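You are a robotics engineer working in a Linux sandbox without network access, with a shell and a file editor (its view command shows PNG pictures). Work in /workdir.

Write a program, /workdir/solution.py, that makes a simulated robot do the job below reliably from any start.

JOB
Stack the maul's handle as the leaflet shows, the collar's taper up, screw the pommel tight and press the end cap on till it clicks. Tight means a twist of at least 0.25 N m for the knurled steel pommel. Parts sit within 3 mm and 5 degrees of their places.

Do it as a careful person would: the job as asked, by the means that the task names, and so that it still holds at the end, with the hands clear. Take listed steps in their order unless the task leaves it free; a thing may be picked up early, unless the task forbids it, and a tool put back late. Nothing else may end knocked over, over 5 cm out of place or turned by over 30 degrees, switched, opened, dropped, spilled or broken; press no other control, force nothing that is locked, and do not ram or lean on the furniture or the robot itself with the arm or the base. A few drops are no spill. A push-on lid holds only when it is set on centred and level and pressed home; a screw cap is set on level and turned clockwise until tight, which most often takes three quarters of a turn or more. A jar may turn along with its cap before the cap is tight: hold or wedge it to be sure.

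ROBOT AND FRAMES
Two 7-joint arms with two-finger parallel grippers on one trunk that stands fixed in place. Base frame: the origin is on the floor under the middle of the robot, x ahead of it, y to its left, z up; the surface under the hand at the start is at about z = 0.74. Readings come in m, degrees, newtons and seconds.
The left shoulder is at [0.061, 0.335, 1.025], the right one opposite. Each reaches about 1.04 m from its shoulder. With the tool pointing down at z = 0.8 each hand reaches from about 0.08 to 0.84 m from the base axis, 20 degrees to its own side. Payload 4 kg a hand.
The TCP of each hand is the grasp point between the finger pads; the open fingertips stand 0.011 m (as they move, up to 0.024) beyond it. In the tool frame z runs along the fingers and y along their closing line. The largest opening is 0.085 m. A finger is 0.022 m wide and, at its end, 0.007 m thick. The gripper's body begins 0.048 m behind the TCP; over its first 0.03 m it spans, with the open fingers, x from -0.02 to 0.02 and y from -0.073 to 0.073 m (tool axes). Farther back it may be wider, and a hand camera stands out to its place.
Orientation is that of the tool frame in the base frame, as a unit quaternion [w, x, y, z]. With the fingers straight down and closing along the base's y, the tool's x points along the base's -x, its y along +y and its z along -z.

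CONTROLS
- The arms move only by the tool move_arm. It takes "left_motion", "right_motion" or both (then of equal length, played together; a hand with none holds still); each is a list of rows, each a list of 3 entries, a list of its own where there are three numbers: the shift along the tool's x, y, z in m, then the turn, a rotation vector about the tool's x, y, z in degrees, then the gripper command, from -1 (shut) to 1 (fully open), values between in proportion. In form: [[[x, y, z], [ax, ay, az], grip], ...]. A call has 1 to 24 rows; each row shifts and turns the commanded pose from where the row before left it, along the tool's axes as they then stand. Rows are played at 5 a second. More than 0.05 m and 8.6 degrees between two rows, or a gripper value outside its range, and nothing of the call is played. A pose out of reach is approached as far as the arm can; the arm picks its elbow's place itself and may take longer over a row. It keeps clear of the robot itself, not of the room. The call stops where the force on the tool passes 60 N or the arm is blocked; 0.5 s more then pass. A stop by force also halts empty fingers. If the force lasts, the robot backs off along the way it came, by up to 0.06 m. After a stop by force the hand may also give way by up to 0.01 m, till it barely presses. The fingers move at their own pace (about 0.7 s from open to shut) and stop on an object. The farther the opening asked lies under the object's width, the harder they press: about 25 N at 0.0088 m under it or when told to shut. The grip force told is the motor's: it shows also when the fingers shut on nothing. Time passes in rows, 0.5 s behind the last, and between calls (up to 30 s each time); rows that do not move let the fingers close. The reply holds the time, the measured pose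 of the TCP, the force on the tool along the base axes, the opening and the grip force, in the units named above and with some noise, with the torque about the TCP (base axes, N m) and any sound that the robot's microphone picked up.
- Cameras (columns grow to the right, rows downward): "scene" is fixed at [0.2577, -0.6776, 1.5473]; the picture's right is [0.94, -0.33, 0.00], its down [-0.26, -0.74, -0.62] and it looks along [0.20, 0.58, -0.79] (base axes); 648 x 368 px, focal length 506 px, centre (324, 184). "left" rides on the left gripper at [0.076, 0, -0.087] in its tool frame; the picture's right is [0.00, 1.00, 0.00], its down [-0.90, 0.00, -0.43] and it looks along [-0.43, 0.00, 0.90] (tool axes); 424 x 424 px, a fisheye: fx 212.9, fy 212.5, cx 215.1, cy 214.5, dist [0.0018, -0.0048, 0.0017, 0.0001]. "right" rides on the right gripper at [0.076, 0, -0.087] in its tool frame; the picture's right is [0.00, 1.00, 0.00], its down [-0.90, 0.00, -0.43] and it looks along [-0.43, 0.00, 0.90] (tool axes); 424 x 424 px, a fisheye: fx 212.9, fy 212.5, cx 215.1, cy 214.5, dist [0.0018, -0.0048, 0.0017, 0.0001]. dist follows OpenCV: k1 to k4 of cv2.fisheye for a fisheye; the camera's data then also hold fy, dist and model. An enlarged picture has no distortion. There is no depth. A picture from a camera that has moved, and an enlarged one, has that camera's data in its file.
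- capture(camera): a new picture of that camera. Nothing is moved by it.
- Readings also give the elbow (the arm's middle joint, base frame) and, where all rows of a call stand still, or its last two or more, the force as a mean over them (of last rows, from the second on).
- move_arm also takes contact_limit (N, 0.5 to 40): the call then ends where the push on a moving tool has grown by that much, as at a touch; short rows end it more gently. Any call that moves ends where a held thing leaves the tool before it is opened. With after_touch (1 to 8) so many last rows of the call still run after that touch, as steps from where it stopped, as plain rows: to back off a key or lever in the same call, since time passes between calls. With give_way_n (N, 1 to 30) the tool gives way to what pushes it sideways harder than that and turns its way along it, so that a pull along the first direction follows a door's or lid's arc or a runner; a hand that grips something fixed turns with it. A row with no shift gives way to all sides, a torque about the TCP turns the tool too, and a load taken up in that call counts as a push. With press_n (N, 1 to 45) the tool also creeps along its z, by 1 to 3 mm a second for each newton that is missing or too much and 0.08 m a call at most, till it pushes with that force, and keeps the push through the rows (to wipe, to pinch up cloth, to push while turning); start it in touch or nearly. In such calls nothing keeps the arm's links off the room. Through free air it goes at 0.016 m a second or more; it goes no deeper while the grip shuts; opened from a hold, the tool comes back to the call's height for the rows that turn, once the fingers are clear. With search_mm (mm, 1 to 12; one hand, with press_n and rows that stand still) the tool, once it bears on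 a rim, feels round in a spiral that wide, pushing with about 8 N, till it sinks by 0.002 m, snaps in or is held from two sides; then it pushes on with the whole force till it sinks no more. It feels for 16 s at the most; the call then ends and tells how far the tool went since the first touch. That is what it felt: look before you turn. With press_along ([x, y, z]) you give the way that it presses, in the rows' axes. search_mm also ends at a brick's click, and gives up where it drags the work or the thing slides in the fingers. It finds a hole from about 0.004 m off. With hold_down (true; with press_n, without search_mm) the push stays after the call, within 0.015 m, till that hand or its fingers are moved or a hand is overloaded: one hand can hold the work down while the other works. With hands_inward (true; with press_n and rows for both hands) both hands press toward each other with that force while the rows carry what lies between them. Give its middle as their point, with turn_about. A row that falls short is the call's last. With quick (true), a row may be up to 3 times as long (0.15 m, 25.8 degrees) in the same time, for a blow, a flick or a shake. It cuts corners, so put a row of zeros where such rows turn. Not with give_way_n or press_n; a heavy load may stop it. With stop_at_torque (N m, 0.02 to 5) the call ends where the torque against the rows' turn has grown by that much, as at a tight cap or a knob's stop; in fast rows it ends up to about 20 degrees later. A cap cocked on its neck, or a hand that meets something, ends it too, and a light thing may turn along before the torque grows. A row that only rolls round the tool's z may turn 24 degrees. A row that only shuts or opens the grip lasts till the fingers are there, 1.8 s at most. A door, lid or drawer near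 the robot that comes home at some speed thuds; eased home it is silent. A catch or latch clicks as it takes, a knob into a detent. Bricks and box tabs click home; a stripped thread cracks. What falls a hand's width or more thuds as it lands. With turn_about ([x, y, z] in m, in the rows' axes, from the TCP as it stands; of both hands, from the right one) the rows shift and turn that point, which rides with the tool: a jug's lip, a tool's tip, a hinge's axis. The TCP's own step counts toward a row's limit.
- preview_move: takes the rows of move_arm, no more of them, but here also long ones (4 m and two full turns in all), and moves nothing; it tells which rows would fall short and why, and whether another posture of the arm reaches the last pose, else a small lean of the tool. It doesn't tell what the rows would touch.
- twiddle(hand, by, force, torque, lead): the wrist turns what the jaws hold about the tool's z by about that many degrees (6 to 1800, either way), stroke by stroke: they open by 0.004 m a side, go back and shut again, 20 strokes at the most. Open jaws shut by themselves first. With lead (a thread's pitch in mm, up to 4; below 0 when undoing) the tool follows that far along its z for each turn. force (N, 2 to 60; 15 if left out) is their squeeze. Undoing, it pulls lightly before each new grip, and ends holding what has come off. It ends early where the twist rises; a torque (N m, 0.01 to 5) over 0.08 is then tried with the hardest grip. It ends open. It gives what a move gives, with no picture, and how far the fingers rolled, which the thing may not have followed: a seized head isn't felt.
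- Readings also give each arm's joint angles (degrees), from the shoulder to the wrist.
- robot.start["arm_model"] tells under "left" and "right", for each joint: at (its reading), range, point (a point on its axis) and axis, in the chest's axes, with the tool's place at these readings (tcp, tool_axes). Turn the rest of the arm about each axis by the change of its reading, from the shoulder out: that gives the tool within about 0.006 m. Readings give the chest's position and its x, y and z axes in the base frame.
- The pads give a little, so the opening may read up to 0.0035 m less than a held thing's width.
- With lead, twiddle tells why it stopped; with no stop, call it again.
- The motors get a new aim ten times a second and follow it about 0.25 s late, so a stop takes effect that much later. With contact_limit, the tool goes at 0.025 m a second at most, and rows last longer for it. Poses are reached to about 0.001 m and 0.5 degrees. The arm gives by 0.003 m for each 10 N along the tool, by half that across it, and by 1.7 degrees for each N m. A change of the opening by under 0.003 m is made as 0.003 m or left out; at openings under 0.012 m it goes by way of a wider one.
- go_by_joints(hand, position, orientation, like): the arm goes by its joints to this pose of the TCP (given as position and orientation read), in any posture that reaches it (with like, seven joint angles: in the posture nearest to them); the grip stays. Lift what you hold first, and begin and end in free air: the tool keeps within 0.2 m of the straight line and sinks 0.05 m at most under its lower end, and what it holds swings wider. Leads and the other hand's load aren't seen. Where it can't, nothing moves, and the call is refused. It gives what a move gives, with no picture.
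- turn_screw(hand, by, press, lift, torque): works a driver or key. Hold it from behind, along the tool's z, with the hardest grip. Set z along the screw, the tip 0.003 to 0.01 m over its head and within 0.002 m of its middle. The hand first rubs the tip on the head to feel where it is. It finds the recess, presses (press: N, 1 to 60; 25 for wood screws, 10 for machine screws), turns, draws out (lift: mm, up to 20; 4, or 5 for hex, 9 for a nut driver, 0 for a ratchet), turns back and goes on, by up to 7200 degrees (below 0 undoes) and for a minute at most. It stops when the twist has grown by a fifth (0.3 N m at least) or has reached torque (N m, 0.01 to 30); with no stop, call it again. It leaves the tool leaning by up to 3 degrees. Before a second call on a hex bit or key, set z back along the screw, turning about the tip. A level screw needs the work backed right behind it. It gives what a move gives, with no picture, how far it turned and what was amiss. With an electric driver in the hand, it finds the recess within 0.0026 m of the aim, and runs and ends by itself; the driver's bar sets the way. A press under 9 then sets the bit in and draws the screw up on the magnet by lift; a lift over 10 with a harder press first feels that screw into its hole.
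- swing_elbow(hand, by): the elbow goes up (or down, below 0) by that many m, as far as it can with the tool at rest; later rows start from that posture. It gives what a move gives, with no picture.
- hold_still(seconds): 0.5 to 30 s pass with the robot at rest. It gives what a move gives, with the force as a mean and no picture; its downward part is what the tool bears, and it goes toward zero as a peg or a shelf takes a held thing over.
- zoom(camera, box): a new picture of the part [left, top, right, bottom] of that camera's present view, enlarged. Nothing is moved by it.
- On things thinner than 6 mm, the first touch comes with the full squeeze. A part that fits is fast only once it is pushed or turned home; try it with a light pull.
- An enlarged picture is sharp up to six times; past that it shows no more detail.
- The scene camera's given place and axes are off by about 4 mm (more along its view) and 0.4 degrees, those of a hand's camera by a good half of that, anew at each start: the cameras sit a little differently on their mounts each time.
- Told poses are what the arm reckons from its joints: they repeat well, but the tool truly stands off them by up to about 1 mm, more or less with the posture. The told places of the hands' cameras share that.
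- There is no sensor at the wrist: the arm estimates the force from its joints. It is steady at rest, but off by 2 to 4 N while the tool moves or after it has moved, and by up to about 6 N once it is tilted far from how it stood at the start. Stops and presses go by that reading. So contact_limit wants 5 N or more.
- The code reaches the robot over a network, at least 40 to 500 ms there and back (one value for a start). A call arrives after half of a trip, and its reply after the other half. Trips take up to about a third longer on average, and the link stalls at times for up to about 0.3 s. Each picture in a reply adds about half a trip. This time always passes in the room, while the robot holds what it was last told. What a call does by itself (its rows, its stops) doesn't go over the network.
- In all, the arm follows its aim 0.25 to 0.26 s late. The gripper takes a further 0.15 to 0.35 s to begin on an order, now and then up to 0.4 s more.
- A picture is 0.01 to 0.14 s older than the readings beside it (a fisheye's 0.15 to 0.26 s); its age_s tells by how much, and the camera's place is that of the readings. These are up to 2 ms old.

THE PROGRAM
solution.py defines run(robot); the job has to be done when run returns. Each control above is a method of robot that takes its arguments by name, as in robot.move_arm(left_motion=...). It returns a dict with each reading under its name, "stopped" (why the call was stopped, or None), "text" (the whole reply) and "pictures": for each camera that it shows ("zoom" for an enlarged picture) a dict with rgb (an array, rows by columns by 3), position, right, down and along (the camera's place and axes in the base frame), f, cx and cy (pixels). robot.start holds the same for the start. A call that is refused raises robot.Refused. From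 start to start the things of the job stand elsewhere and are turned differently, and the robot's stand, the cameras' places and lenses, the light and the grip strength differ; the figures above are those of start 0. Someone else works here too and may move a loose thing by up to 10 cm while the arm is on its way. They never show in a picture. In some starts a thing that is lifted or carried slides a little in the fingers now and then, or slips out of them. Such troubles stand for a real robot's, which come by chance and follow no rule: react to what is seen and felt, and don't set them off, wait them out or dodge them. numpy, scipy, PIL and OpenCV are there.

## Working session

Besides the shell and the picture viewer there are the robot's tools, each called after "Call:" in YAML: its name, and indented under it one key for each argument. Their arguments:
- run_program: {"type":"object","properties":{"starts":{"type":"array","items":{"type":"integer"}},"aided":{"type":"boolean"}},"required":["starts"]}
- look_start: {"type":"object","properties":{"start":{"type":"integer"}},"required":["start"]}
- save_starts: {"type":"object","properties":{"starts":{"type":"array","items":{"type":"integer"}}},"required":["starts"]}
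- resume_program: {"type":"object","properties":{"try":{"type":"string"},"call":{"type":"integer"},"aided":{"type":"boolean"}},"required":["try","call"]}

Start 0 reads:
clock: 0.0
left_position: [0.448, 0.1034, 1.1069]
left_orientation: [0.0, 0.0, 1.0, 0.0]
left_ft_force: [0.0, 0.0, 0.0]
left_moment: [0.0, 0.0, 0.0]
left_opening: 0.0851
left_finger_force: 0.0
left_joint angles: [14.3, 20.6, -24.5, 71.9, 8.4, 89.3, 142.5]
left_elbow: [0.2021, 0.3001, 1.42]
right_position: [0.3818, -0.2571, 1.1369]
right_orientation: [0.0, 0.0, 1.0, -0.001]
right_ft_force: [0.0, 0.0, 0.0]
right_moment: [0.0, 0.0, 0.0]
right_opening: 0.0851
right_finger_force: 0.0
right_joint angles: [123.6, -29.5, 72.8, 89.3, 28.5, 99.0, 131.5]
right_elbow: [0.18, -0.493, 1.394]
chest position: [-0.0, -0.0002, 1.0247]
chest axes: [[1.0, 0.0004, 0.0], [-0.0004, 1.0, 0.0], [0.0, 0.0, 1.0]]
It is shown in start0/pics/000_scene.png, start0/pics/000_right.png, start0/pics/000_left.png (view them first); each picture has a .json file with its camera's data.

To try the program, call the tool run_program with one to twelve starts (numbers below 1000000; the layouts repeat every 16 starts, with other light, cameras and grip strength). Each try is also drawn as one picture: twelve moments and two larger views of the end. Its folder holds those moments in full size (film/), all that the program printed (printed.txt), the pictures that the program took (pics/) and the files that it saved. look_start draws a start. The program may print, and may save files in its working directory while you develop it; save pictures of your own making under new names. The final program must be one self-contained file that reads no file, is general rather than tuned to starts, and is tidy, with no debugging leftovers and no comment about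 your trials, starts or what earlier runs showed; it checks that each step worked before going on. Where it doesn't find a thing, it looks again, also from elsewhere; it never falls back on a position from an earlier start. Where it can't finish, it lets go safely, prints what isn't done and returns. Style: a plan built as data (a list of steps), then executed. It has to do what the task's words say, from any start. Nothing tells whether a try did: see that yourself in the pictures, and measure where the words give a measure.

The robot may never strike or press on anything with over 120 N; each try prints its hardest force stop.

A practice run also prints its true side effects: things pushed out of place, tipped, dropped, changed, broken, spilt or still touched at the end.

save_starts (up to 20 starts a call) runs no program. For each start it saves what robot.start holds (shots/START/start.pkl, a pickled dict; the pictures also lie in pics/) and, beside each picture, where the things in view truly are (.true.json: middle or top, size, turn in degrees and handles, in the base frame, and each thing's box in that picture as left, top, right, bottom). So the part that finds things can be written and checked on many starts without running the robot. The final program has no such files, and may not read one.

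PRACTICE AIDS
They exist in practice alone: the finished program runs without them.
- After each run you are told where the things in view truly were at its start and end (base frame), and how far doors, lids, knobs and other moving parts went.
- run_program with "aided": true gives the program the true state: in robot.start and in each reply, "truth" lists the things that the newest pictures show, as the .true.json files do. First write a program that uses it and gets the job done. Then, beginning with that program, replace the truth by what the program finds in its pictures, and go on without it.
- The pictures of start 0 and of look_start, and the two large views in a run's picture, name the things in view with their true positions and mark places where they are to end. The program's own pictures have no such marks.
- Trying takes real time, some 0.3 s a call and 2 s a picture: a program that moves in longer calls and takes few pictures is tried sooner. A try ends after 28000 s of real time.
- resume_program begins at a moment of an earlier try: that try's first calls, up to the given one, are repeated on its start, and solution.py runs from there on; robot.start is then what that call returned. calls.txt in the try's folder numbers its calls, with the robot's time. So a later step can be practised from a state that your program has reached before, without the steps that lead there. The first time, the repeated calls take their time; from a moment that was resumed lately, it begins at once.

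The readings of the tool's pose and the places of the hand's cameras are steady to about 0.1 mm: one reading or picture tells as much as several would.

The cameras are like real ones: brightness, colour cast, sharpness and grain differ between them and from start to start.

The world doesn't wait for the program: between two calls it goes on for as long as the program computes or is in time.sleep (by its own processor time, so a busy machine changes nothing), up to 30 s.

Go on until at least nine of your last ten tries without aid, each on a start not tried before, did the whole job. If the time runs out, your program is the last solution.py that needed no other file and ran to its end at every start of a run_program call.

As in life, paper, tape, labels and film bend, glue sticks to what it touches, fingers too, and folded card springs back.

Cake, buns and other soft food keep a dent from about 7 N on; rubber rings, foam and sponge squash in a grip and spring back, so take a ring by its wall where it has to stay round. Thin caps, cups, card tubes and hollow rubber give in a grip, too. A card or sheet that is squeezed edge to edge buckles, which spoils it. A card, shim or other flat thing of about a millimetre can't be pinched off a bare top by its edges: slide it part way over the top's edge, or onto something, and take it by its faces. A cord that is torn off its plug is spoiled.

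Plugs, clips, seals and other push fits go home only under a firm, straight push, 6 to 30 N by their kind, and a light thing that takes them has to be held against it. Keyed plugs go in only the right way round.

```bash
cd /workdir; ls -laR . | head -60; for f in start0/pics/*.json; do echo $f; cat $f; echo; done; nproc; free -g; python3 -c "import cv2, scipy, numpy; print(cv2.__version__, scipy.__version__, numpy.__version__)"
```

```text
.:
total 16
drwxr-xr-x  4 agent agent 4096 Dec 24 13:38 .
drwxr-xr-x 22 root  root  4096 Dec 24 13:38 ..
drwxr-xr-x  2 agent agent 4096 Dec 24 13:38 pics
drwxr-xr-x  3 agent agent 4096 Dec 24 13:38 start0

./pics:
total 8
drwxr-xr-x 2 agent agent 4096 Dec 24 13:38 .
drwxr-xr-x 4 agent agent 4096 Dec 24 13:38 ..

./start0:
total 12
drwxr-xr-x 3 agent agent 4096 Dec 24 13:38 .
drwxr-xr-x 4 agent agent 4096 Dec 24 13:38 ..
drwxr-xr-x 2 agent agent 4096 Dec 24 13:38 pics

./start0/pics:
total 896
drwxr-xr-x 2 agent agent   4096 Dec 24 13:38 .
drwxr-xr-x 3 agent agent   4096 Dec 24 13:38 ..
-rw-r--r-- 1 agent agent    272 Jan  1  1970 000_left.json
-rw-r--r-- 1 agent agent 247277 Jan  1  1970 000_left.png
-rw-r--r-- 1 agent agent    269 Jan  1  1970 000_right.json
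-rw-r--r-- 1 agent agent 255976 Jan  1  1970 000_right.png
-rw-r--r-- 1 agent agent    198 Jan  1  1970 000_scene.json
-rw-r--r-- 1 agent agent 388435 Jan  1  1970 000_scene.png
start0/pics/000_left.json
{"position": [0.3725, 0.1031, 1.1943], "right": [-0.0003, 1.0, 0.0011], "down": [0.9024, -0.0002, 0.4309], "along": [0.4309, 0.0012, -0.9024], "f": 212.9, "cx": 215.1, "cy": 214.5, "fy": 212.5, "dist": [0.0018, -0.0048, 0.0017, 0.0001], "model": "fisheye", "age_s": 0.184}
start0/pics/000_right.json
{"position": [0.3055, -0.2569, 1.2235], "right": [0.0012, 1.0, 0.0], "down": [0.9022, -0.001, 0.4315], "along": [0.4315, -0.0005, -0.9022], "f": 212.9, "cx": 215.1, "cy": 214.5, "fy": 212.5, "dist": [0.0018, -0.0048, 0.0017, 0.0001], "model": "fisheye", "age_s": 0.231}
start0/pics/000_scene.json
{"position": [0.2577, -0.6776, 1.5473], "right": [0.9434, -0.3316, 0.0], "down": [-0.2612, -0.7432, -0.616], "along": [0.2043, 0.5811, -0.7878], "f": 505.5, "cx": 324.0, "cy": 184.0, "age_s": 0.064}
2
               total        used        free      shared  buff/cache   available
Mem:               3           0           3           0           0           3
Swap:              0           0           0
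4.12.0 1.16.1 2.3.5
```

View /workdir/start0/pics/000_scene.png

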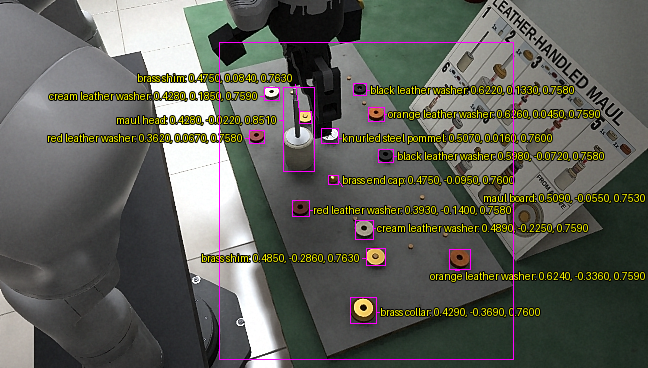

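View /workdir/start0/pics/000_right.png

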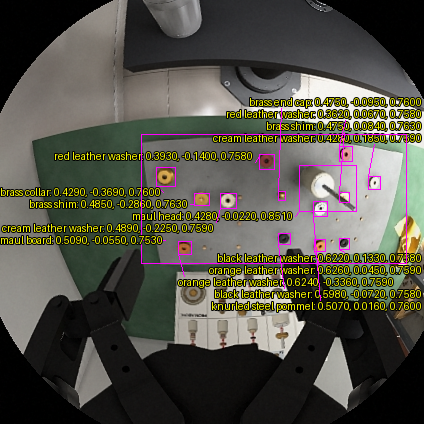

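View /workdir/start0/pics/000_left.png

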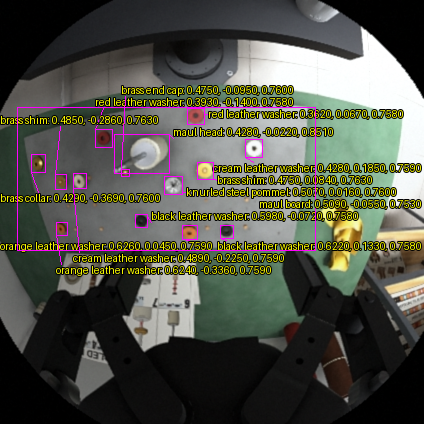

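Call:
save_starts:
  starts: [0,1,2,3,4,5,6,7,8,9,10,11,12,13,14,15]

```text
shots/0: start.pkl, pics/000_scene.true.json, pics/000_right.true.json, pics/000_left.true.json
shots/1: start.pkl, pics/000_scene.true.json, pics/000_right.true.json, pics/000_left.true.json
shots/2: start.pkl, pics/000_scene.true.json, pics/000_right.true.json, pics/000_left.true.json
shots/3: start.pkl, pics/000_scene.true.json, pics/000_right.true.json, pics/000_left.true.json
shots/4: start.pkl, pics/000_scene.true.json, pics/000_right.true.json, pics/000_left.true.json
shots/5: start.pkl, pics/000_scene.true.json, pics/000_right.true.json, pics/000_left.true.json
shots/6: start.pkl, pics/000_scene.true.json, pics/000_right.true.json, pics/000_left.true.json
shots/7: start.pkl, pics/000_scene.true.json, pics/000_right.true.json, pics/000_left.true.json
shots/8: start.pkl, pics/000_scene.true.json, pics/000_right.true.json, pics/000_left.true.json
shots/9: start.pkl, pics/000_scene.true.json, pics/000_right.true.json, pics/000_left.true.json
shots/10: start.pkl, pics/000_scene.true.json, pics/000_right.true.json, pics/000_left.true.json
shots/11: start.pkl, pics/000_scene.true.json, pics/000_right.true.json, pics/000_left.true.json
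shots/12: start.pkl, pics/000_scene.true.json, pics/000_right.true.json, pics/000_left.true.json
shots/13: start.pkl, pics/000_scene.true.json, pics/000_right.true.json, pics/000_left.true.json
shots/14: start.pkl, pics/000_scene.true.json, pics/000_right.true.json, pics/000_left.true.json
shots/15: start.pkl, pics/000_scene.true.json, pics/000_right.true.json, pics/000_left.true.json
```

```bash
cd /workdir; ls -R shots/0; cat shots/0/pics/000_scene.true.json; python3 -c "
import pickle
d=pickle.load(open('shots/0/start.pkl','rb'))
for k,v in d.items():
    if k=='pictures':
        for c,p in v.items(): print(c,{a:(b if a!='rgb' else b.shape) for a,b in p.items()})
    else: print(k,v)
"
```

```text
shots/0:
pics
start.pkl

shots/0/pics:
000_left.json
000_left.png
000_left.true.json
000_right.json
000_right.png
000_right.true.json
000_scene.json
000_scene.png
000_scene.true.json
{"time_s": 0.0, "things": [{"name": "maul head", "centre": [0.428, -0.022, 0.851], "size": [0.058, 0.058, 0.193], "yaw": 64.0, "tilt": 0, "foot_top_z": [0.754, 0.947], "box": [283, 87, 314, 171]}, {"name": "brass collar", "centre": [0.429, -0.369, 0.76], "size": [0.042, 0.042, 0.013], "yaw": -45.0, "tilt": 0, "foot_top_z": [0.754, 0.767], "box": [350, 297, 376, 323]}, {"name": "black leather washer", "centre": [0.622, 0.133, 0.758], "size": [0.03, 0.03, 0.009], "yaw": -175.0, "tilt": 0, "foot_top_z": [0.754, 0.763], "box": [353, 83, 366, 95]}, {"name": "red leather washer", "centre": [0.393, -0.14, 0.758], "size": [0.032, 0.032, 0.009], "yaw": 50.0, "tilt": 0, "foot_top_z": [0.754, 0.763], "box": [292, 200, 309, 216]}, {"name": "brass shim", "centre": [0.485, -0.286, 0.763], "size": [0.033, 0.033, 0.003], "yaw": -88.0, "tilt": 0, "foot_top_z": [0.762, 0.765], "box": [366, 248, 385, 265]}, {"name":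 "orange leather washer", "centre": [0.626, 0.045, 0.759], "size": [0.034, 0.034, 0.011], "yaw": -133.0, "tilt": 0, "foot_top_z": [0.754, 0.765], "box": [368, 107, 384, 121]}, {"name": "cream leather washer", "centre": [0.489, -0.225, 0.759], "size": [0.034, 0.034, 0.011], "yaw": -2.0, "tilt": 0, "foot_top_z": [0.754, 0.765], "box": [355, 220, 373, 239]}, {"name": "orange leather washer", "centre": [0.624, -0.336, 0.759], "size": [0.034, 0.034, 0.011], "yaw": 98.0, "tilt": 0, "foot_top_z": [0.754, 0.765], "box": [449, 249, 470, 269]}, {"name": "cream leather washer", "centre": [0.428, 0.185, 0.759], "size": [0.034, 0.034, 0.011], "yaw": -107.0, "tilt": 0, "foot_top_z": [0.754, 0.765], "box": [264, 87, 279, 100]}, {"name": "brass shim", "centre": [0.475, 0.084, 0.763], "size": [0.033, 0.033, 0.003], "yaw": -88.0, "tilt": 0, "foot_top_z": [0.762, 0.765], "box": [299, 111, 311, 123]}, {"name": "red leather washer", "centre": [0.362, 0.067, 0.758], "size": [0.032, 0.032, 0.009], "yaw": 116.0, "tilt": 0, "foot_top_z": [0.754, 0.763], "box": [249, 130, 264, 143]}, {"name": "black leather washer", "centre": [0.598, -0.072, 0.758], "size": [0.03, 0.03, 0.009], "yaw": -1.0, "tilt": 0, "foot_top_z": [0.754, 0.763], "box": [378, 149, 393, 162]}, {"name": "knurled steel pommel", "centre": [0.507, 0.016, 0.76], "size": [0.037, 0.037, 0.013], "yaw": -67.0, "tilt": 0, "foot_top_z": [0.754, 0.767], "box": [321, 128, 338, 143]}, {"name": "brass end cap", "centre": [0.475, -0.095, 0.76], "size": [0.018, 0.018, 0.013], "yaw": 115.0, "tilt": 0, "foot_top_z": [0.754, 0.767], "box": [328, 175, 338, 184]}, {"name": "maul board", "centre": [0.509, -0.055, 0.753], "size": [0.72, 0.34, 0.027], "yaw": -88.0, "tilt": 0, "foot_top_z": [0.74, 0.767], "box": [219, 42, 513, 359]}]}stopped None
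text clock: 0.0
left_position: [0.448, 0.1034, 1.1069]
left_orientation: [0.0, 0.0, 1.0, 0.0]
left_ft_force: [0.0, 0.0, 0.0]
left_moment: [0.0, 0.0, 0.0]
left_opening: 0.0851
left_finger_force: 0.0
left_joint angles: [14.3, 20.6, -24.5, 71.9, 8.4, 89.3, 142.5]
left_elbow: [0.2021, 0.3001, 1.42]
right_position: [0.3818, -0.2571, 1.1369]
right_orientation: [0.0, 0.0, 1.0, -0.001]
right_ft_force: [0.0, 0.0, 0.0]
right_moment: [0.0, 0.0, 0.0]
right_opening: 0.0851
right_finger_force: 0.0
right_joint angles: [123.6, -29.5, 72.8, 89.3, 28.5, 99.0, 131.5]
right_elbow: [0.18, -0.493, 1.394]
chest position: [-0.0, -0.0002, 1.0247]
chest axes: [[1.0, 0.0004, 0.0], [-0.0004, 1.0, 0.0], [0.0, 0.0, 1.0]]
clock 0.0
left_position [0.448, 0.1034, 1.1069]
left_orientation [0.0, 0.0, 1.0, 0.0]
left_ft_force [0.0, 0.0, 0.0]
left_moment [0.0, 0.0, 0.0]
left_opening 0.0851
left_finger_force 0.0
left_joint angles [14.3, 20.6, -24.5, 71.9, 8.4, 89.3, 142.5]
left_elbow [0.2021, 0.3001, 1.42]
right_position [0.3818, -0.2571, 1.1369]
right_orientation [0.0, 0.0, 1.0, -0.001]
right_ft_force [0.0, 0.0, 0.0]
right_moment [0.0, 0.0, 0.0]
right_opening 0.0851
right_finger_force 0.0
right_joint angles [123.6, -29.5, 72.8, 89.3, 28.5, 99.0, 131.5]
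right_elbow [0.18, -0.493, 1.394]
chest position [-0.0, -0.0002, 1.0247]
chest axes [[1.0, 0.0004, 0.0], [-0.0004, 1.0, 0.0], [0.0, 0.0, 1.0]]
scene {'position': array([ 0.2577, -0.6776,  1.5473]), 'right': array([ 0.9434, -0.3316,  0.    ]), 'down': array([-0.2612, -0.7432, -0.616 ]), 'along': array([ 0.2043,  0.5811, -0.7878]), 'f': 505.5, 'cx': 324.0, 'cy': 184.0, 'age_s': 0.064, 'rgb': (368, 648, 3)}
right {'position': array([ 0.3055, -0.2569,  1.2235]), 'right': array([0.0012, 1.    , 0.    ]), 'down': array([ 0.9022, -0.001 ,  0.4315]), 'along': array([ 4.315e-01, -5.000e-04, -9.022e-01]), 'f': 212.9, 'cx': 215.1, 'cy': 214.5, 'fy': 212.5, 'dist': array([ 0.0018, -0.0048,  0.0017,  0.0001]), 'model': 'fisheye', 'age_s': 0.231, 'rgb': (424, 424, 3)}
left {'position': array([0.3725, 0.1031, 1.1943]), 'right': array([-3.0e-04,  1.0e+00,  1.1e-03]), 'down': array([ 9.024e-01, -2.000e-04,  4.309e-01]), 'along': array([ 0.4309,  0.0012, -0.9024]), 'f': 212.9, 'cx': 215.1, 'cy': 214.5, 'fy': 212.5, 'dist': array([ 0.0018, -0.0048,  0.0017,  0.0001]), 'model': 'fisheye', 'age_s': 0.184, 'rgb': (424, 424, 3)}
arm_model {'left': {'at': [14.32, 20.6, -24.46, 71.85, 8.39, 89.27, 142.51], 'range': [[-175.0, 175.0], [-126.0, 126.0], [-175.0, 175.0], [2.0, 145.0], [-175.0, 175.0], [-117.0, 117.0], [-175.0, 175.0]], 'point': [[0.06, 0.33, -0.1284], [0.0613, 0.3352, 0.0], [0.1346, 0.3231, 0.1969], [0.2025, 0.2998, 0.3948], [0.364, 0.1679, 0.3931], [0.448, 0.1033, 0.3917], [0.4479, 0.1032, 0.2243]], 'axis': [[0.0, 0.0, -1.0], [0.2474, 0.9689, 0.0], [0.3409, -0.087, 0.9361], [0.6007, 0.7861, -0.1457], [0.7933, -0.6087, -0.0128], [0.6087, 0.7934, 0.0003], [0.0002, 0.0002, -1.0]], 'slides': [False, False, False, False, False, False, False], 'tcp': [0.4479, 0.1032, 0.0822], 'tool_axes':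 [[-1.0, 0.0, -0.0002], [0.0, 1.0, 0.0002], [0.0002, 0.0002, -1.0]]}, 'right': {'at': [123.61, -29.51, 72.75, 89.31, 28.53, 99.03, 131.55], 'range': [[-175.0, 175.0], [-126.0, 126.0], [-175.0, 175.0], [2.0, 145.0], [-175.0, 175.0], [-117.0, 117.0], [-175.0, 175.0]], 'point': [[0.06, -0.33, -0.1284], [0.0645, -0.327, 0.0], [0.1271, -0.4098, 0.1831], [0.18, -0.4927, 0.3692], [0.3122, -0.3354, 0.4048], [0.3815, -0.2571, 0.4214], [0.3815, -0.2572, 0.2539]], 'axis': [[0.0, 0.0, 1.0], [-0.8328, -0.5535, 0.0], [-0.2727, 0.4102, -0.8703], [-0.707, 0.528, 0.4704], [-0.6557, -0.7386, -0.1565], [-0.7477, 0.6641, -0.0014], [-0.0008, 0.0013, 1.0]], 'slides': [False, False, False, False, False, False, False], 'tcp': [0.3816, -0.2573, 0.1119], 'tool_axes': [[-1.0, 0.0012, -0.0008], [0.0012, 1.0, -0.0013], [0.0008, -0.0013, -1.0]]}}
```

```bash
cd /workdir; mkdir -p v; python3 -c "
import pickle,cv2,numpy as np
for b in range(2):
    ims=[pickle.load(open(f'shots/{s}/start.pkl','rb'))['pictures']['scene']['rgb'] for s in range(b*8,b*8+8)]
    m=np.vstack([np.hstack(ims[i:i+2]) for i in range(0,8,2)])
    cv2.imwrite(f'v/scene{b}.png',m[:,:,::-1])
"
```

```text
(no output)
```

View /workdir/v/scene0.png

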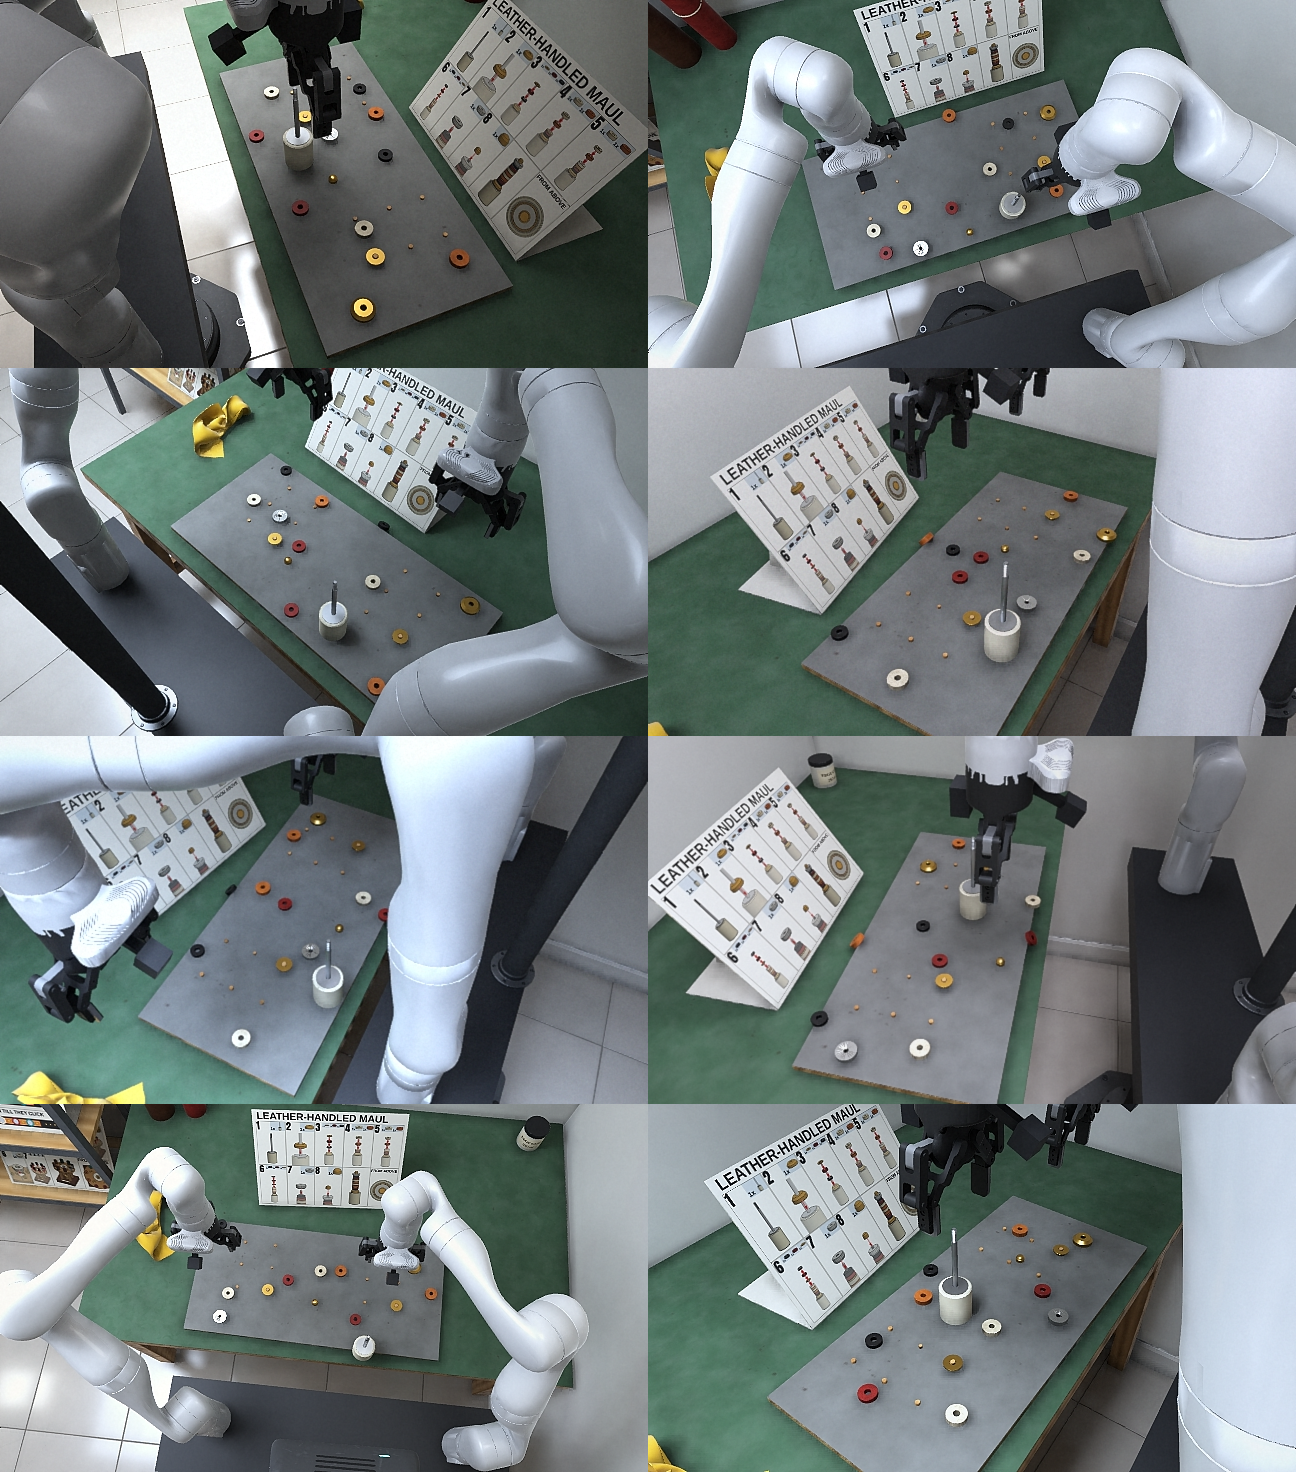

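View /workdir/v/scene1.png

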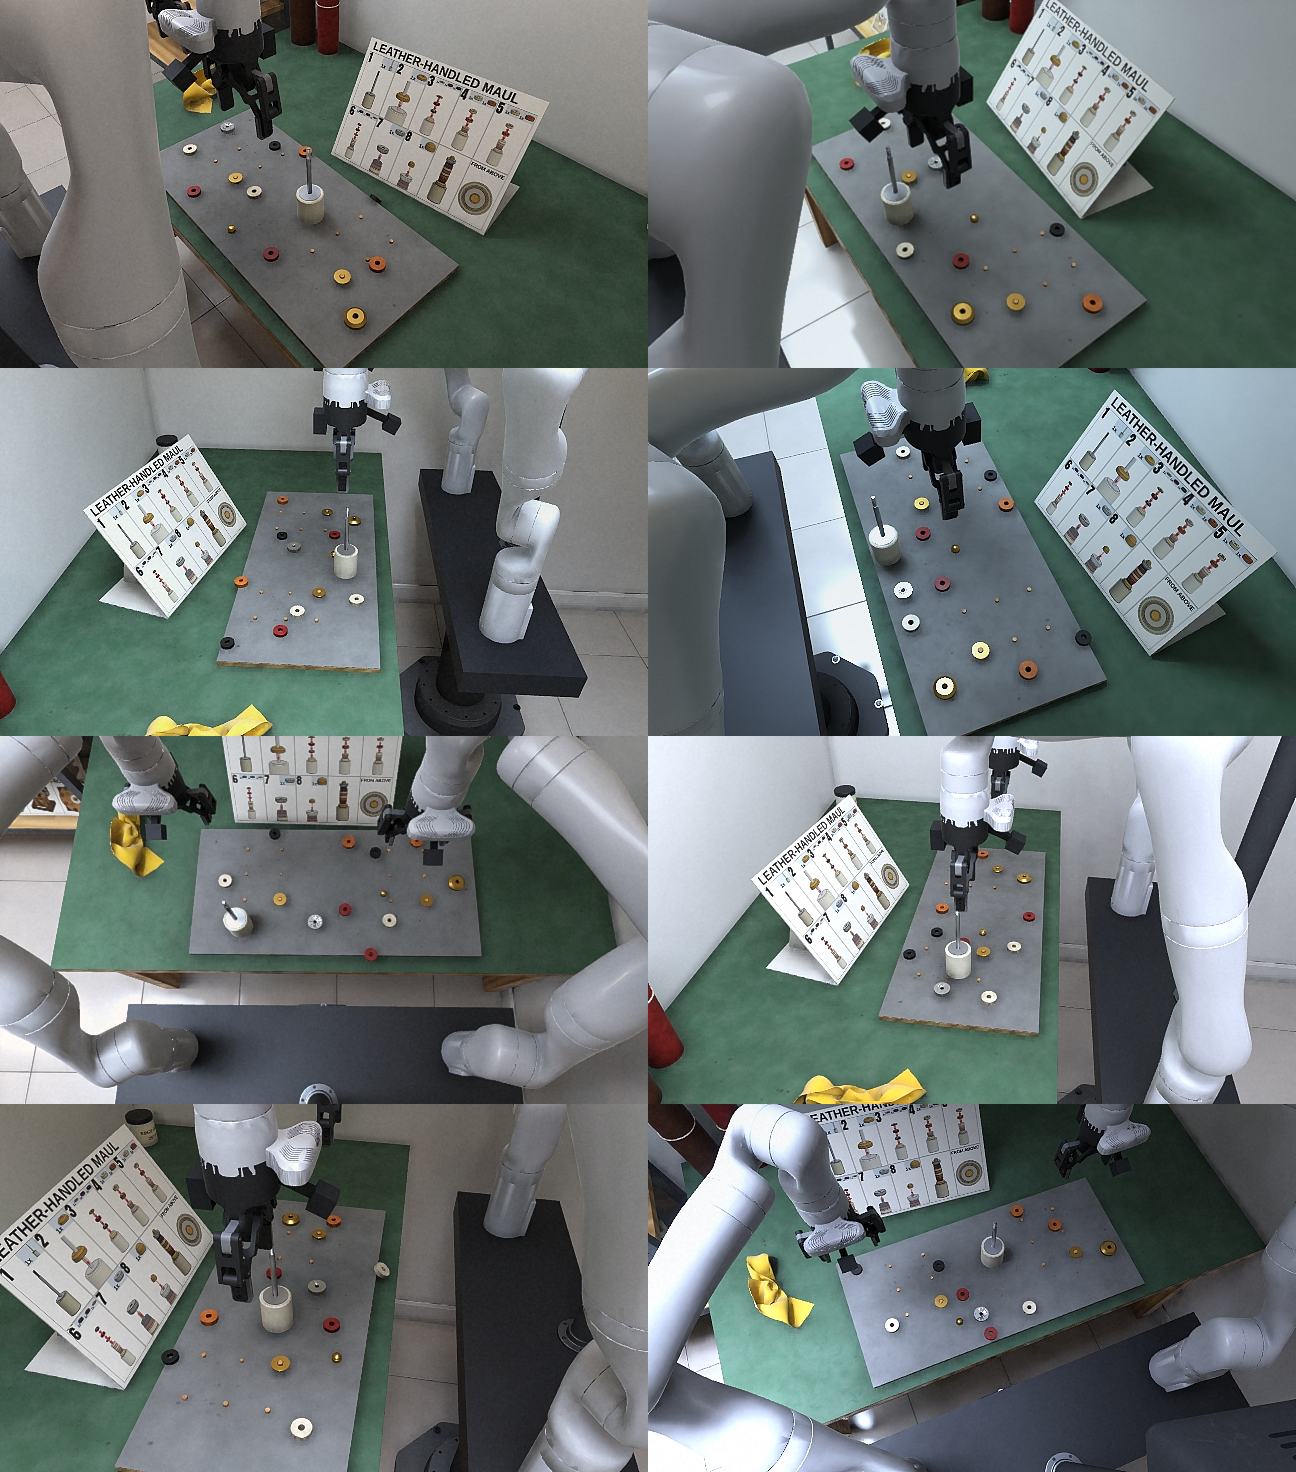

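```bash
cd /workdir; cat > truth_tab.py <<'E'
import json,sys,pickle
for s in map(int,sys.argv[1:]):
    th={}
    for c in ['scene','left','right']:
        for t in json.load(open(f'shots/{s}/pics/000_{c}.true.json'))['things']:
            th[(t['name'],tuple(t['centre']))]=t
    d=pickle.load(open(f'shots/{s}/start.pkl','rb'))
    print('START',s,d['left_position'],d['right_position'],d['left_orientation'],d['right_orientation'])
    for k in sorted(th):
        t=th[k]
        print('  ',t['name'][:14].ljust(14),t['centre'],t['size'] if 'board' in t['name'] or t['tilt'] else '',t['yaw'] if 'board' in t['name'] else '',('TILT %s'%t['tilt']) if t['tilt'] else '',t['foot_top_z'], {a:b for a,b in t.items() if a not in('name','centre','size','yaw','tilt','foot_top_z','box')} or '')
E
python3 truth_tab.py 0 1 2 3 4 5 6 7
```

```text
START 0 [0.448, 0.1034, 1.1069] [0.3818, -0.2571, 1.1369] [0.0, 0.0, 1.0, 0.0] [0.0, 0.0, 1.0, -0.001]
   black leather  [0.598, -0.072, 0.758]    [0.754, 0.763] 
   black leather  [0.622, 0.133, 0.758]    [0.754, 0.763] 
   brass collar   [0.429, -0.369, 0.76]    [0.754, 0.767] 
   brass end cap  [0.475, -0.095, 0.76]    [0.754, 0.767] 
   brass shim     [0.475, 0.084, 0.763]    [0.762, 0.765] 
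   brass shim     [0.485, -0.286, 0.763]    [0.762, 0.765] 
   cream leather  [0.428, 0.185, 0.759]    [0.754, 0.765] 
   cream leather  [0.489, -0.225, 0.759]    [0.754, 0.765] 
   knurled steel  [0.507, 0.016, 0.76]    [0.754, 0.767] 
   maul board     [0.509, -0.055, 0.753] [0.72, 0.34, 0.027] -88.0  [0.74, 0.767] 
   maul head      [0.428, -0.022, 0.851]    [0.754, 0.947] 
   orange leather [0.624, -0.336, 0.759]    [0.754, 0.765] 
   orange leather [0.626, 0.045, 0.759]    [0.754, 0.765] 
   red leather wa [0.362, 0.067, 0.758]    [0.754, 0.763] 
   red leather wa [0.393, -0.14, 0.758]    [0.754, 0.763] 
START 1 [0.5414, 0.0496, 1.0635] [0.3825, -0.2567, 1.138] [0.0, 0.0, 1.0, 0.0] [-0.001, 0.0, 1.0, 0.0]
   black leather  [0.611, -0.267, 0.758]    [0.754, 0.763] 
   black leather  [0.689, 0.187, 0.744]    [0.74, 0.749] 
   brass collar   [0.61, -0.376, 0.76]    [0.754, 0.767] 
   brass end cap  [0.37, -0.09, 0.76]    [0.754, 0.767] 
   brass shim     [0.475, 0.047, 0.763]    [0.762, 0.765] 
   brass shim     [0.485, -0.322, 0.763]    [0.762, 0.765] 
   cream leather  [0.441, 0.136, 0.759]    [0.754, 0.765] 
   cream leather  [0.508, -0.185, 0.759]    [0.754, 0.765] 
   knurled steel  [0.366, 0.036, 0.76]    [0.754, 0.767] 
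   maul board     [0.509, -0.092, 0.753] [0.72, 0.34, 0.027] -88.0  [0.74, 0.767] 
   maul head      [0.399, -0.207, 0.851]    [0.754, 0.947] 
   maul leaflet   [0.82, -0.195, 0.873]    [0.74, 1.005] 
   orange leather [0.407, -0.33, 0.759]    [0.754, 0.765] 
   orange leather [0.675, -0.125, 0.759]    [0.754, 0.765] 
   red leather wa [0.379, 0.121, 0.758]    [0.754, 0.763] 
   red leather wa [0.44, -0.065, 0.758]    [0.754, 0.763] 
START 2 [0.4512, 0.0869, 1.1216] [0.4723, -0.2692, 1.0788] [0.0, -0.001, 1.0, 0.0] [0.0, 0.0, 1.0, 0.0]
   black leather  [0.553, 0.244, 0.758]    [0.754, 0.763] 
   black leather  [0.588, -0.056, 0.751] [0.03, 0.03, 0.009]  TILT 32 [0.738, 0.764] 
   brass collar   [0.538, -0.333, 0.76]    [0.754, 0.767] 
   brass end cap  [0.354, 0.041, 0.76]    [0.754, 0.767] 
   brass shim     [0.375, -0.265, 0.763]    [0.762, 0.765] 
   brass shim     [0.375, 0.105, 0.763]    [0.762, 0.765] 
   cream leather  [0.425, 0.23, 0.759]    [0.754, 0.765] 
   cream leather  [0.44, -0.14, 0.759]    [0.754, 0.765] 
   knurled steel  [0.431, 0.144, 0.76]    [0.754, 0.767] 
   maul board     [0.405, -0.035, 0.753] [0.72, 0.34, 0.027] -90.0  [0.74, 0.767] 
   maul head      [0.297, -0.147, 0.851]    [0.754, 0.947] 
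   maul leaflet   [0.747, 0.065, 0.873]    [0.74, 1.005] 
   orange leather [0.26, -0.294, 0.759]    [0.754, 0.765] 
   orange leather [0.537, 0.102, 0.759]    [0.754, 0.765] 
   red leather wa [0.268, -0.054, 0.758]    [0.754, 0.763] 
   red leather wa [0.4, 0.05, 0.758]    [0.754, 0.763] 
START 3 [0.4153, 0.1969, 1.1252] [0.4462, -0.1126, 1.0802] [0.0, 0.0, 1.0, 0.0] [0.002, -0.001, 1.0, 0.0]
   black leather  [0.554, -0.03, 0.758]    [0.754, 0.763] 
   black leather  [0.599, 0.264, 0.758]    [0.754, 0.763] 
   brass collar   [0.295, -0.246, 0.76]    [0.754, 0.767] 
   brass end cap  [0.463, -0.09, 0.76]    [0.754, 0.767] 
   brass shim     [0.418, 0.119, 0.763]    [0.762, 0.765] 
   brass shim     [0.427, -0.251, 0.763]    [0.762, 0.765] 
   cream leather  [0.314, -0.148, 0.759]    [0.754, 0.765] 
   cream leather  [0.451, 0.29, 0.759]    [0.754, 0.765] 
   knurled steel  [0.351, 0.035, 0.76]    [0.754, 0.767] 
   maul board     [0.451, -0.02, 0.753] [0.72, 0.34, 0.027] -89.0  [0.74, 0.767] 
   maul head      [0.343, 0.147, 0.851]    [0.754, 0.947] 
   orange leather [0.421, -0.349, 0.759]    [0.754, 0.765] 
   orange leather [0.627, -0.034, 0.756] [0.034, 0.034, 0.011]  TILT 48 [0.738, 0.774] 
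   red leather wa [0.491, -0.039, 0.758]    [0.754, 0.763] 
   red leather wa [0.497, 0.034, 0.758]    [0.754, 0.763] 
START 4 [0.3899, 0.4905, 1.147] [0.3757, 0.0149, 1.0779] [0.0, -0.002, 1.0, -0.001] [0.0, 0.0, 1.0, 0.0]
   black leather  [0.544, 0.249, 0.758]    [0.754, 0.763] 
   black leather  [0.571, 0.077, 0.753] [0.03, 0.03, 0.009]  TILT 43 [0.739, 0.767] 
   brass collar   [0.492, -0.213, 0.76]    [0.754, 0.767] 
   brass end cap  [0.303, 0.07, 0.76]    [0.754, 0.767] 
   brass shim     [0.362, -0.167, 0.763]    [0.762, 0.765] 
   brass shim     [0.365, 0.203, 0.763]    [0.762, 0.765] 
   cream leather  [0.288, -0.024, 0.759]    [0.754, 0.765] 
   cream leather  [0.361, 0.376, 0.759]    [0.754, 0.765] 
   knurled steel  [0.33, 0.152, 0.76]    [0.754, 0.767] 
   maul board     [0.394, 0.063, 0.753] [0.72, 0.34, 0.027] -90.0  [0.74, 0.767] 
   maul head      [0.257, 0.223, 0.851]    [0.754, 0.947] 
   orange leather [0.504, 0.046, 0.759]    [0.754, 0.765] 
   orange leather [0.519, -0.132, 0.759]    [0.754, 0.765] 
   red leather wa [0.227, -0.005, 0.758]    [0.754, 0.763] 
   red leather wa [0.439, 0.063, 0.758]    [0.754, 0.763] Traceback (most recent call last):
  File "/workdir/truth_tab.py", line 11, in <module>
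    print('  ',t['name'][:14].ljust(14),t['centre'],t['size'] if 'board' in t['name'] or t['tilt'] else '',t['yaw'] if 'board' in t['name'] else '',('TILT %s'%t['tilt']) if t['tilt'] else '',t['foot_top_z'], {a:b for a,b in t.items() if a not in('name','centre','size','yaw','tilt','foot_top_z','box')} or '')
                                                                                         ~^^^^^^^^
KeyError: 'tilt'
```

```bash
cd /workdir; python3 truth_tab.py 8 9 10 11 12 13 14 15 | grep -E "START|TILT|board|head|pommel|cap|collar"
```

```text
START 8 [0.4578, 0.2929, 1.0766] [0.3684, -0.0772, 1.1313] [0.0, 0.0, 1.0, 0.0] [0.0, 0.0, 1.0, 0.0]
   black leather  [0.67, -0.088, 0.754] [0.03, 0.03, 0.009]  TILT 51 [0.737, 0.771] 
   brass collar   [0.419, -0.271, 0.76]    [0.754, 0.767] 
   brass end cap  [0.375, 0.056, 0.76]    [0.754, 0.767] 
   maul board     [0.497, 0.036, 0.753] [0.72, 0.34, 0.027] -91.0  [0.74, 0.767] 
   maul head      [0.528, -0.025, 0.851]    [0.754, 0.947] 
START 9 [0.4316, 0.3302, 1.1419] [0.4529, -0.0798, 1.092] [0.001, 0.0, 1.0, 0.0] [0.0, 0.0, 1.0, 0.0]
   brass collar   [0.453, -0.143, 0.76]    [0.754, 0.767] 
   brass end cap  [0.589, 0.019, 0.76]    [0.754, 0.767] 
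   maul board     [0.567, 0.051, 0.753] [0.72, 0.34, 0.027] -89.0  [0.74, 0.767] 
   maul head      [0.468, 0.116, 0.851]    [0.754, 0.947] 
START 10 [0.4239, 0.3401, 1.1237] [0.4546, -0.0664, 1.1112] [0.0, -0.001, 1.0, 0.001] [0.001, -0.001, 1.0, 0.0]
   brass collar   [0.394, -0.076, 0.76]    [0.754, 0.767] 
   brass end cap  [0.446, 0.093, 0.76]    [0.754, 0.767] 
   maul board     [0.505, 0.115, 0.753] [0.72, 0.34, 0.027] -90.0  [0.74, 0.767] 
   maul head      [0.414, 0.161, 0.851]    [0.754, 0.947] 
START 11 [0.4711, 0.2717, 1.0606] [0.4505, -0.0913, 1.1266] [0.001, 0.0, 1.0, 0.002] [0.001, -0.001, 1.0, 0.0]
   brass collar   [0.394, -0.245, 0.76]    [0.754, 0.767] 
   brass end cap  [0.502, 0.033, 0.76]    [0.754, 0.767] 
   maul board     [0.5, 0.03, 0.753] [0.72, 0.34, 0.027] -88.0  [0.74, 0.767] 
   maul head      [0.363, 0.069, 0.851]    [0.754, 0.947] 
START 12 [0.478, 0.2585, 1.0739] [0.427, -0.1712, 1.099] [0.0, 0.0, 1.0, 0.0] [0.0, 0.001, 1.0, 0.0]
   brass collar   [0.475, -0.346, 0.76]    [0.754, 0.767] 
   brass end cap  [0.445, -0.158, 0.76]    [0.754, 0.767] 
   maul board     [0.455, -0.035, 0.753] [0.72, 0.34, 0.027] -90.0  [0.74, 0.767] 
   maul head      [0.355, 0.2, 0.851]    [0.754, 0.947] Traceback (most recent call last):
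  File "/workdir/truth_tab.py", line 11, in <module>
    print('  ',t['name'][:14].ljust(14),t['centre'],t['size'] if 'board' in t['name'] or t['tilt'] else '',t['yaw'] if 'board' in t['name'] else '',('TILT %s'%t['tilt']) if t['tilt'] else '',t['foot_top_z'], {a:b for a,b in t.items() if a not in('name','centre','size','yaw','tilt','foot_top_z','box')} or '')
                                                                                         ~^^^^^^^^
KeyError: 'tilt'
```

```bash
cd /workdir; cat > truth_tab.py <<'E'
import json,sys,pickle
for s in map(int,sys.argv[1:]):
    th={}
    for c in ['scene','left','right']:
        for t in json.load(open(f'shots/{s}/pics/000_{c}.true.json'))['things']:
            th[(t['name'],tuple(t['centre']))]=t
    print('START',s,len(th))
    for k in sorted(th):
        t=th[k]
        print('  ',t['name'][:22].ljust(22),t['centre'],t['size'] if 'leaflet' in t['name']  else '',t.get('yaw') if 'board' in t['name'] or 'leaflet' in t['name'] else '',('TILT %s'%t.get('tilt')) if t.get('tilt',1) else '',t.get('foot_top_z') if t.get('tilt',1) else '', {a:b for a,b in t.items() if a not in('name','centre','size','yaw','tilt','foot_top_z','box')} or '')
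E
python3 truth_tab.py 5 6 7 8 9 10 11 12 13 14 15 | grep -E "START|TILT|board|head|pommel|leaflet|0\.74[0-9]\]"; python3 truth_tab.py $(seq 0 15) | awk '{print $1,$2,$3}' | grep -v START| sed 's/\[.*//' | sort | uniq -c
```

```text
START 5 15
   knurled steel pommel   [0.644, 0.287, 0.76]     
   maul board             [0.555, -0.035, 0.753]  -90.0   
   maul head              [0.516, -0.108, 0.851]     
   orange leather washer  [0.731, 0.034, 0.756]   TILT 48 [0.737, 0.774] 
   red leather washer     [0.38, -0.052, 0.755]   TILT 52 [0.734, 0.775] 
START 6 16
   knurled steel pommel   [0.337, 0.355, 0.76]     
   maul board             [0.456, 0.092, 0.753]  -91.0   
   maul head              [0.284, -0.054, 0.851]     
   maul leaflet           [0.812, 0.095, 0.873] [0.42, 0.193, 0.265] -86.0   
START 7 15
   knurled steel pommel   [0.38, -0.067, 0.76]     
   maul board             [0.501, -0.014, 0.753]  -91.0   
   maul head              [0.541, 0.027, 0.851]     
START 8 15
   black leather washer   [0.67, -0.088, 0.754]   TILT 51 [0.737, 0.771] 
   knurled steel pommel   [0.568, 0.353, 0.76]     
   maul board             [0.497, 0.036, 0.753]  -91.0   
   maul head              [0.528, -0.025, 0.851]     
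START 9 15
   knurled steel pommel   [0.604, 0.192, 0.76]     
   maul board             [0.567, 0.051, 0.753]  -89.0   
   maul head              [0.468, 0.116, 0.851]     
START 10 15
   knurled steel pommel   [0.555, 0.071, 0.76]     
   maul board             [0.505, 0.115, 0.753]  -90.0   
   maul head              [0.414, 0.161, 0.851]     
START 11 15
   knurled steel pommel   [0.372, -0.032, 0.76]     
   maul board             [0.5, 0.03, 0.753]  -88.0   
   maul head              [0.363, 0.069, 0.851]     
START 12 16
   knurled steel pommel   [0.366, 0.015, 0.76]     
   maul board             [0.455, -0.035, 0.753]  -90.0   
   maul head              [0.355, 0.2, 0.851]     
   yellow duster          [0.612, 0.509, 0.763]   TILT None None {'corners': [[0.485, 0.473, 0.757], [0.535, 0.418, 0.741], [0.714, 0.502, 0.744], [0.721, 0.535, 0.742]], 'top_z': 0.805, 'own_corners': [[0.721, 0.535, 0.742], [0.627, 0.519, 0.74], [0.535, 0.418, 0.741], [0.632, 0.538, 0.802]], 'lies_open': 0.2}
START 13 16
   knurled steel pommel   [0.504, 0.072, 0.76]     
   maul board             [0.459, -0.204, 0.753]  -89.0   
   maul head              [0.478, -0.001, 0.851]     
   yellow duster          [0.612, 0.359, 0.763]   TILT None None {'corners': [[0.485, 0.323, 0.757], [0.535, 0.268, 0.741], [0.714, 0.352, 0.744], [0.721, 0.385, 0.742]], 'top_z': 0.805, 'own_corners': [[0.721, 0.385, 0.742], [0.627, 0.369, 0.74], [0.535, 0.268, 0.741], [0.632, 0.388, 0.802]], 'lies_open': 0.2}
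START 14 15
   cream leather washer   [0.329, -0.111, 0.754]   TILT 35 [0.735, 0.772] 
   knurled steel pommel   [0.453, -0.027, 0.76]     
   maul board             [0.51, 0.031, 0.753]  -90.0   
   maul head              [0.51, 0.069, 0.851]     
START 15 16
   knurled steel pommel   [0.348, 0.038, 0.76]     
   maul board             [0.445, -0.022, 0.753]  -90.0   
   maul head              [0.481, -0.046, 0.851]     
   yellow duster          [0.612, 0.509, 0.763]   TILT None None {'corners': [[0.485, 0.473, 0.757], [0.535, 0.418, 0.741], [0.714, 0.502, 0.744], [0.721, 0.535, 0.742]], 'top_z': 0.805, 'own_corners': [[0.721, 0.535, 0.742], [0.627, 0.519, 0.74], [0.535, 0.418, 0.741], [0.632, 0.538, 0.802]], 'lies_open': 0.2}
     32 black leather washer
     16 brass collar 
     16 brass end cap
     32 brass shim 
     32 cream leather washer
     16 knurled steel pommel
     16 maul board 
     16 maul head 
      3 maul leaflet 
     32 orange leather washer
     32 red leather washer
      4 yellow duster 
```

```bash
cd /workdir; mkdir -p dev; cat > dev/base.py <<'E'
import numpy as np, cv2, pickle, math
from scipy.spatial.transform import Rotation as Rot
DOWN=np.diag([-1.,1.,-1.])
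def qmat(q): return Rot.from_quat([q[1],q[2],q[3],q[0]]).as_matrix()
def rz(a): return Rot.from_euler('z',a,degrees=True).as_matrix()
def ry(a): return Rot.from_euler('y',a,degrees=True).as_matrix()
def rx(a): return Rot.from_euler('x',a,degrees=True).as_matrix()
class B:
    def __init__(s,robot):
        s.r=robot; s.last=robot.start; s.grip={'left':1.,'right':1.}; s.n=0; s.log=[]
    def pose(s,h): return np.array(s.last[h+'_position']),qmat(s.last[h+'_orientation'])
    def call(s,name,**k):
        r=getattr(s.r,name)(**k)
        if 'left_position' in r: s.last=r
        return r
    def rows(s,h,p,R,step=0.045,ang=8.):
        p0,R0=s.pose(h)
        if R is None: R=R0
        rv=Rot.from_matrix(R0.T@R).as_rotvec(degrees=True)
        n=max(1,int(math.ceil(max(np.linalg.norm(p-p0)/step,np.linalg.norm(rv)/ang))))
        out=[]
        for i in range(n):
            Ri=R0@Rot.from_rotvec(rv*i/n,degrees=True).as_matrix()
            out.append([(Ri.T@(p-p0)/n).tolist(),(rv/n).tolist(),s.grip[h]])
        return out
    def go(s,h,p,R=None,step=0.045,ang=8.,**k):
        rows=s.rows(h,np.array(p,float),R,step,ang)
        for i in range(0,len(rows),24):
            r=s.call('move_arm',**{h+'_motion':rows[i:i+24]},**k)
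            if r['stopped']: print('STOP',r['stopped']); break
        return r
    def setgrip(s,h,g):
        s.grip[h]=g
        return s.call('move_arm',**{h+'_motion':[[[0,0,0],[0,0,0],g]]})
    def show(s,h,tag=''):
        l=s.last
        print(tag,h,'t',l['clock'],'p',l[h+'_position'],'q',l[h+'_orientation'],'F',l[h+'_ft_force'],'M',l[h+'_moment'],'open',l[h+'_opening'],l[h+'_finger_force'],l['stopped'])
    def truth(s,name):
        return [t for t in s.r.start['truth'] if name in t['name']]
E
cat > dev/x1.py <<'E'
def run(robot):
    b=B(robot)
    print(type(robot.start['truth']), robot.start['truth'] if not isinstance(robot.start['truth'],list) else [t['name'] for t in robot.start['truth']])
    r=b.go('right',[0.38,-0.4,1.12])
    print(r['text'], r.keys(), list(r['pictures']))
    r=b.go('left',[0.58,0.095,1.03],DOWN@ry(-35) if (DOWN@ry(-35))[0,2]>0 else DOWN@ry(35))
    print(r['text'])
    r=robot.capture(camera='left'); print(r['text'], r.keys())
    for box in ([70,60,360,300],[70,60,220,180],[140,60,290,180],[210,60,360,180],[70,140,220,260],[140,140,290,260],[210,140,360,260]):
        r=robot.zoom(camera='left',box=box)
    print(r['text'], {k:v for k,v in r['pictures']['zoom'].items() if k!='rgb'}, r['pictures']['zoom']['rgb'].shape)
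    r=robot.zoom(camera='scene',box=[245,0,415,110])
    print(r['text'], {k:v for k,v in r['pictures']['zoom'].items() if k!='rgb'}, r['pictures']['zoom']['rgb'].shape)
E
cat dev/base.py dev/x1.py > solution.py
```

```text
(no output)
```

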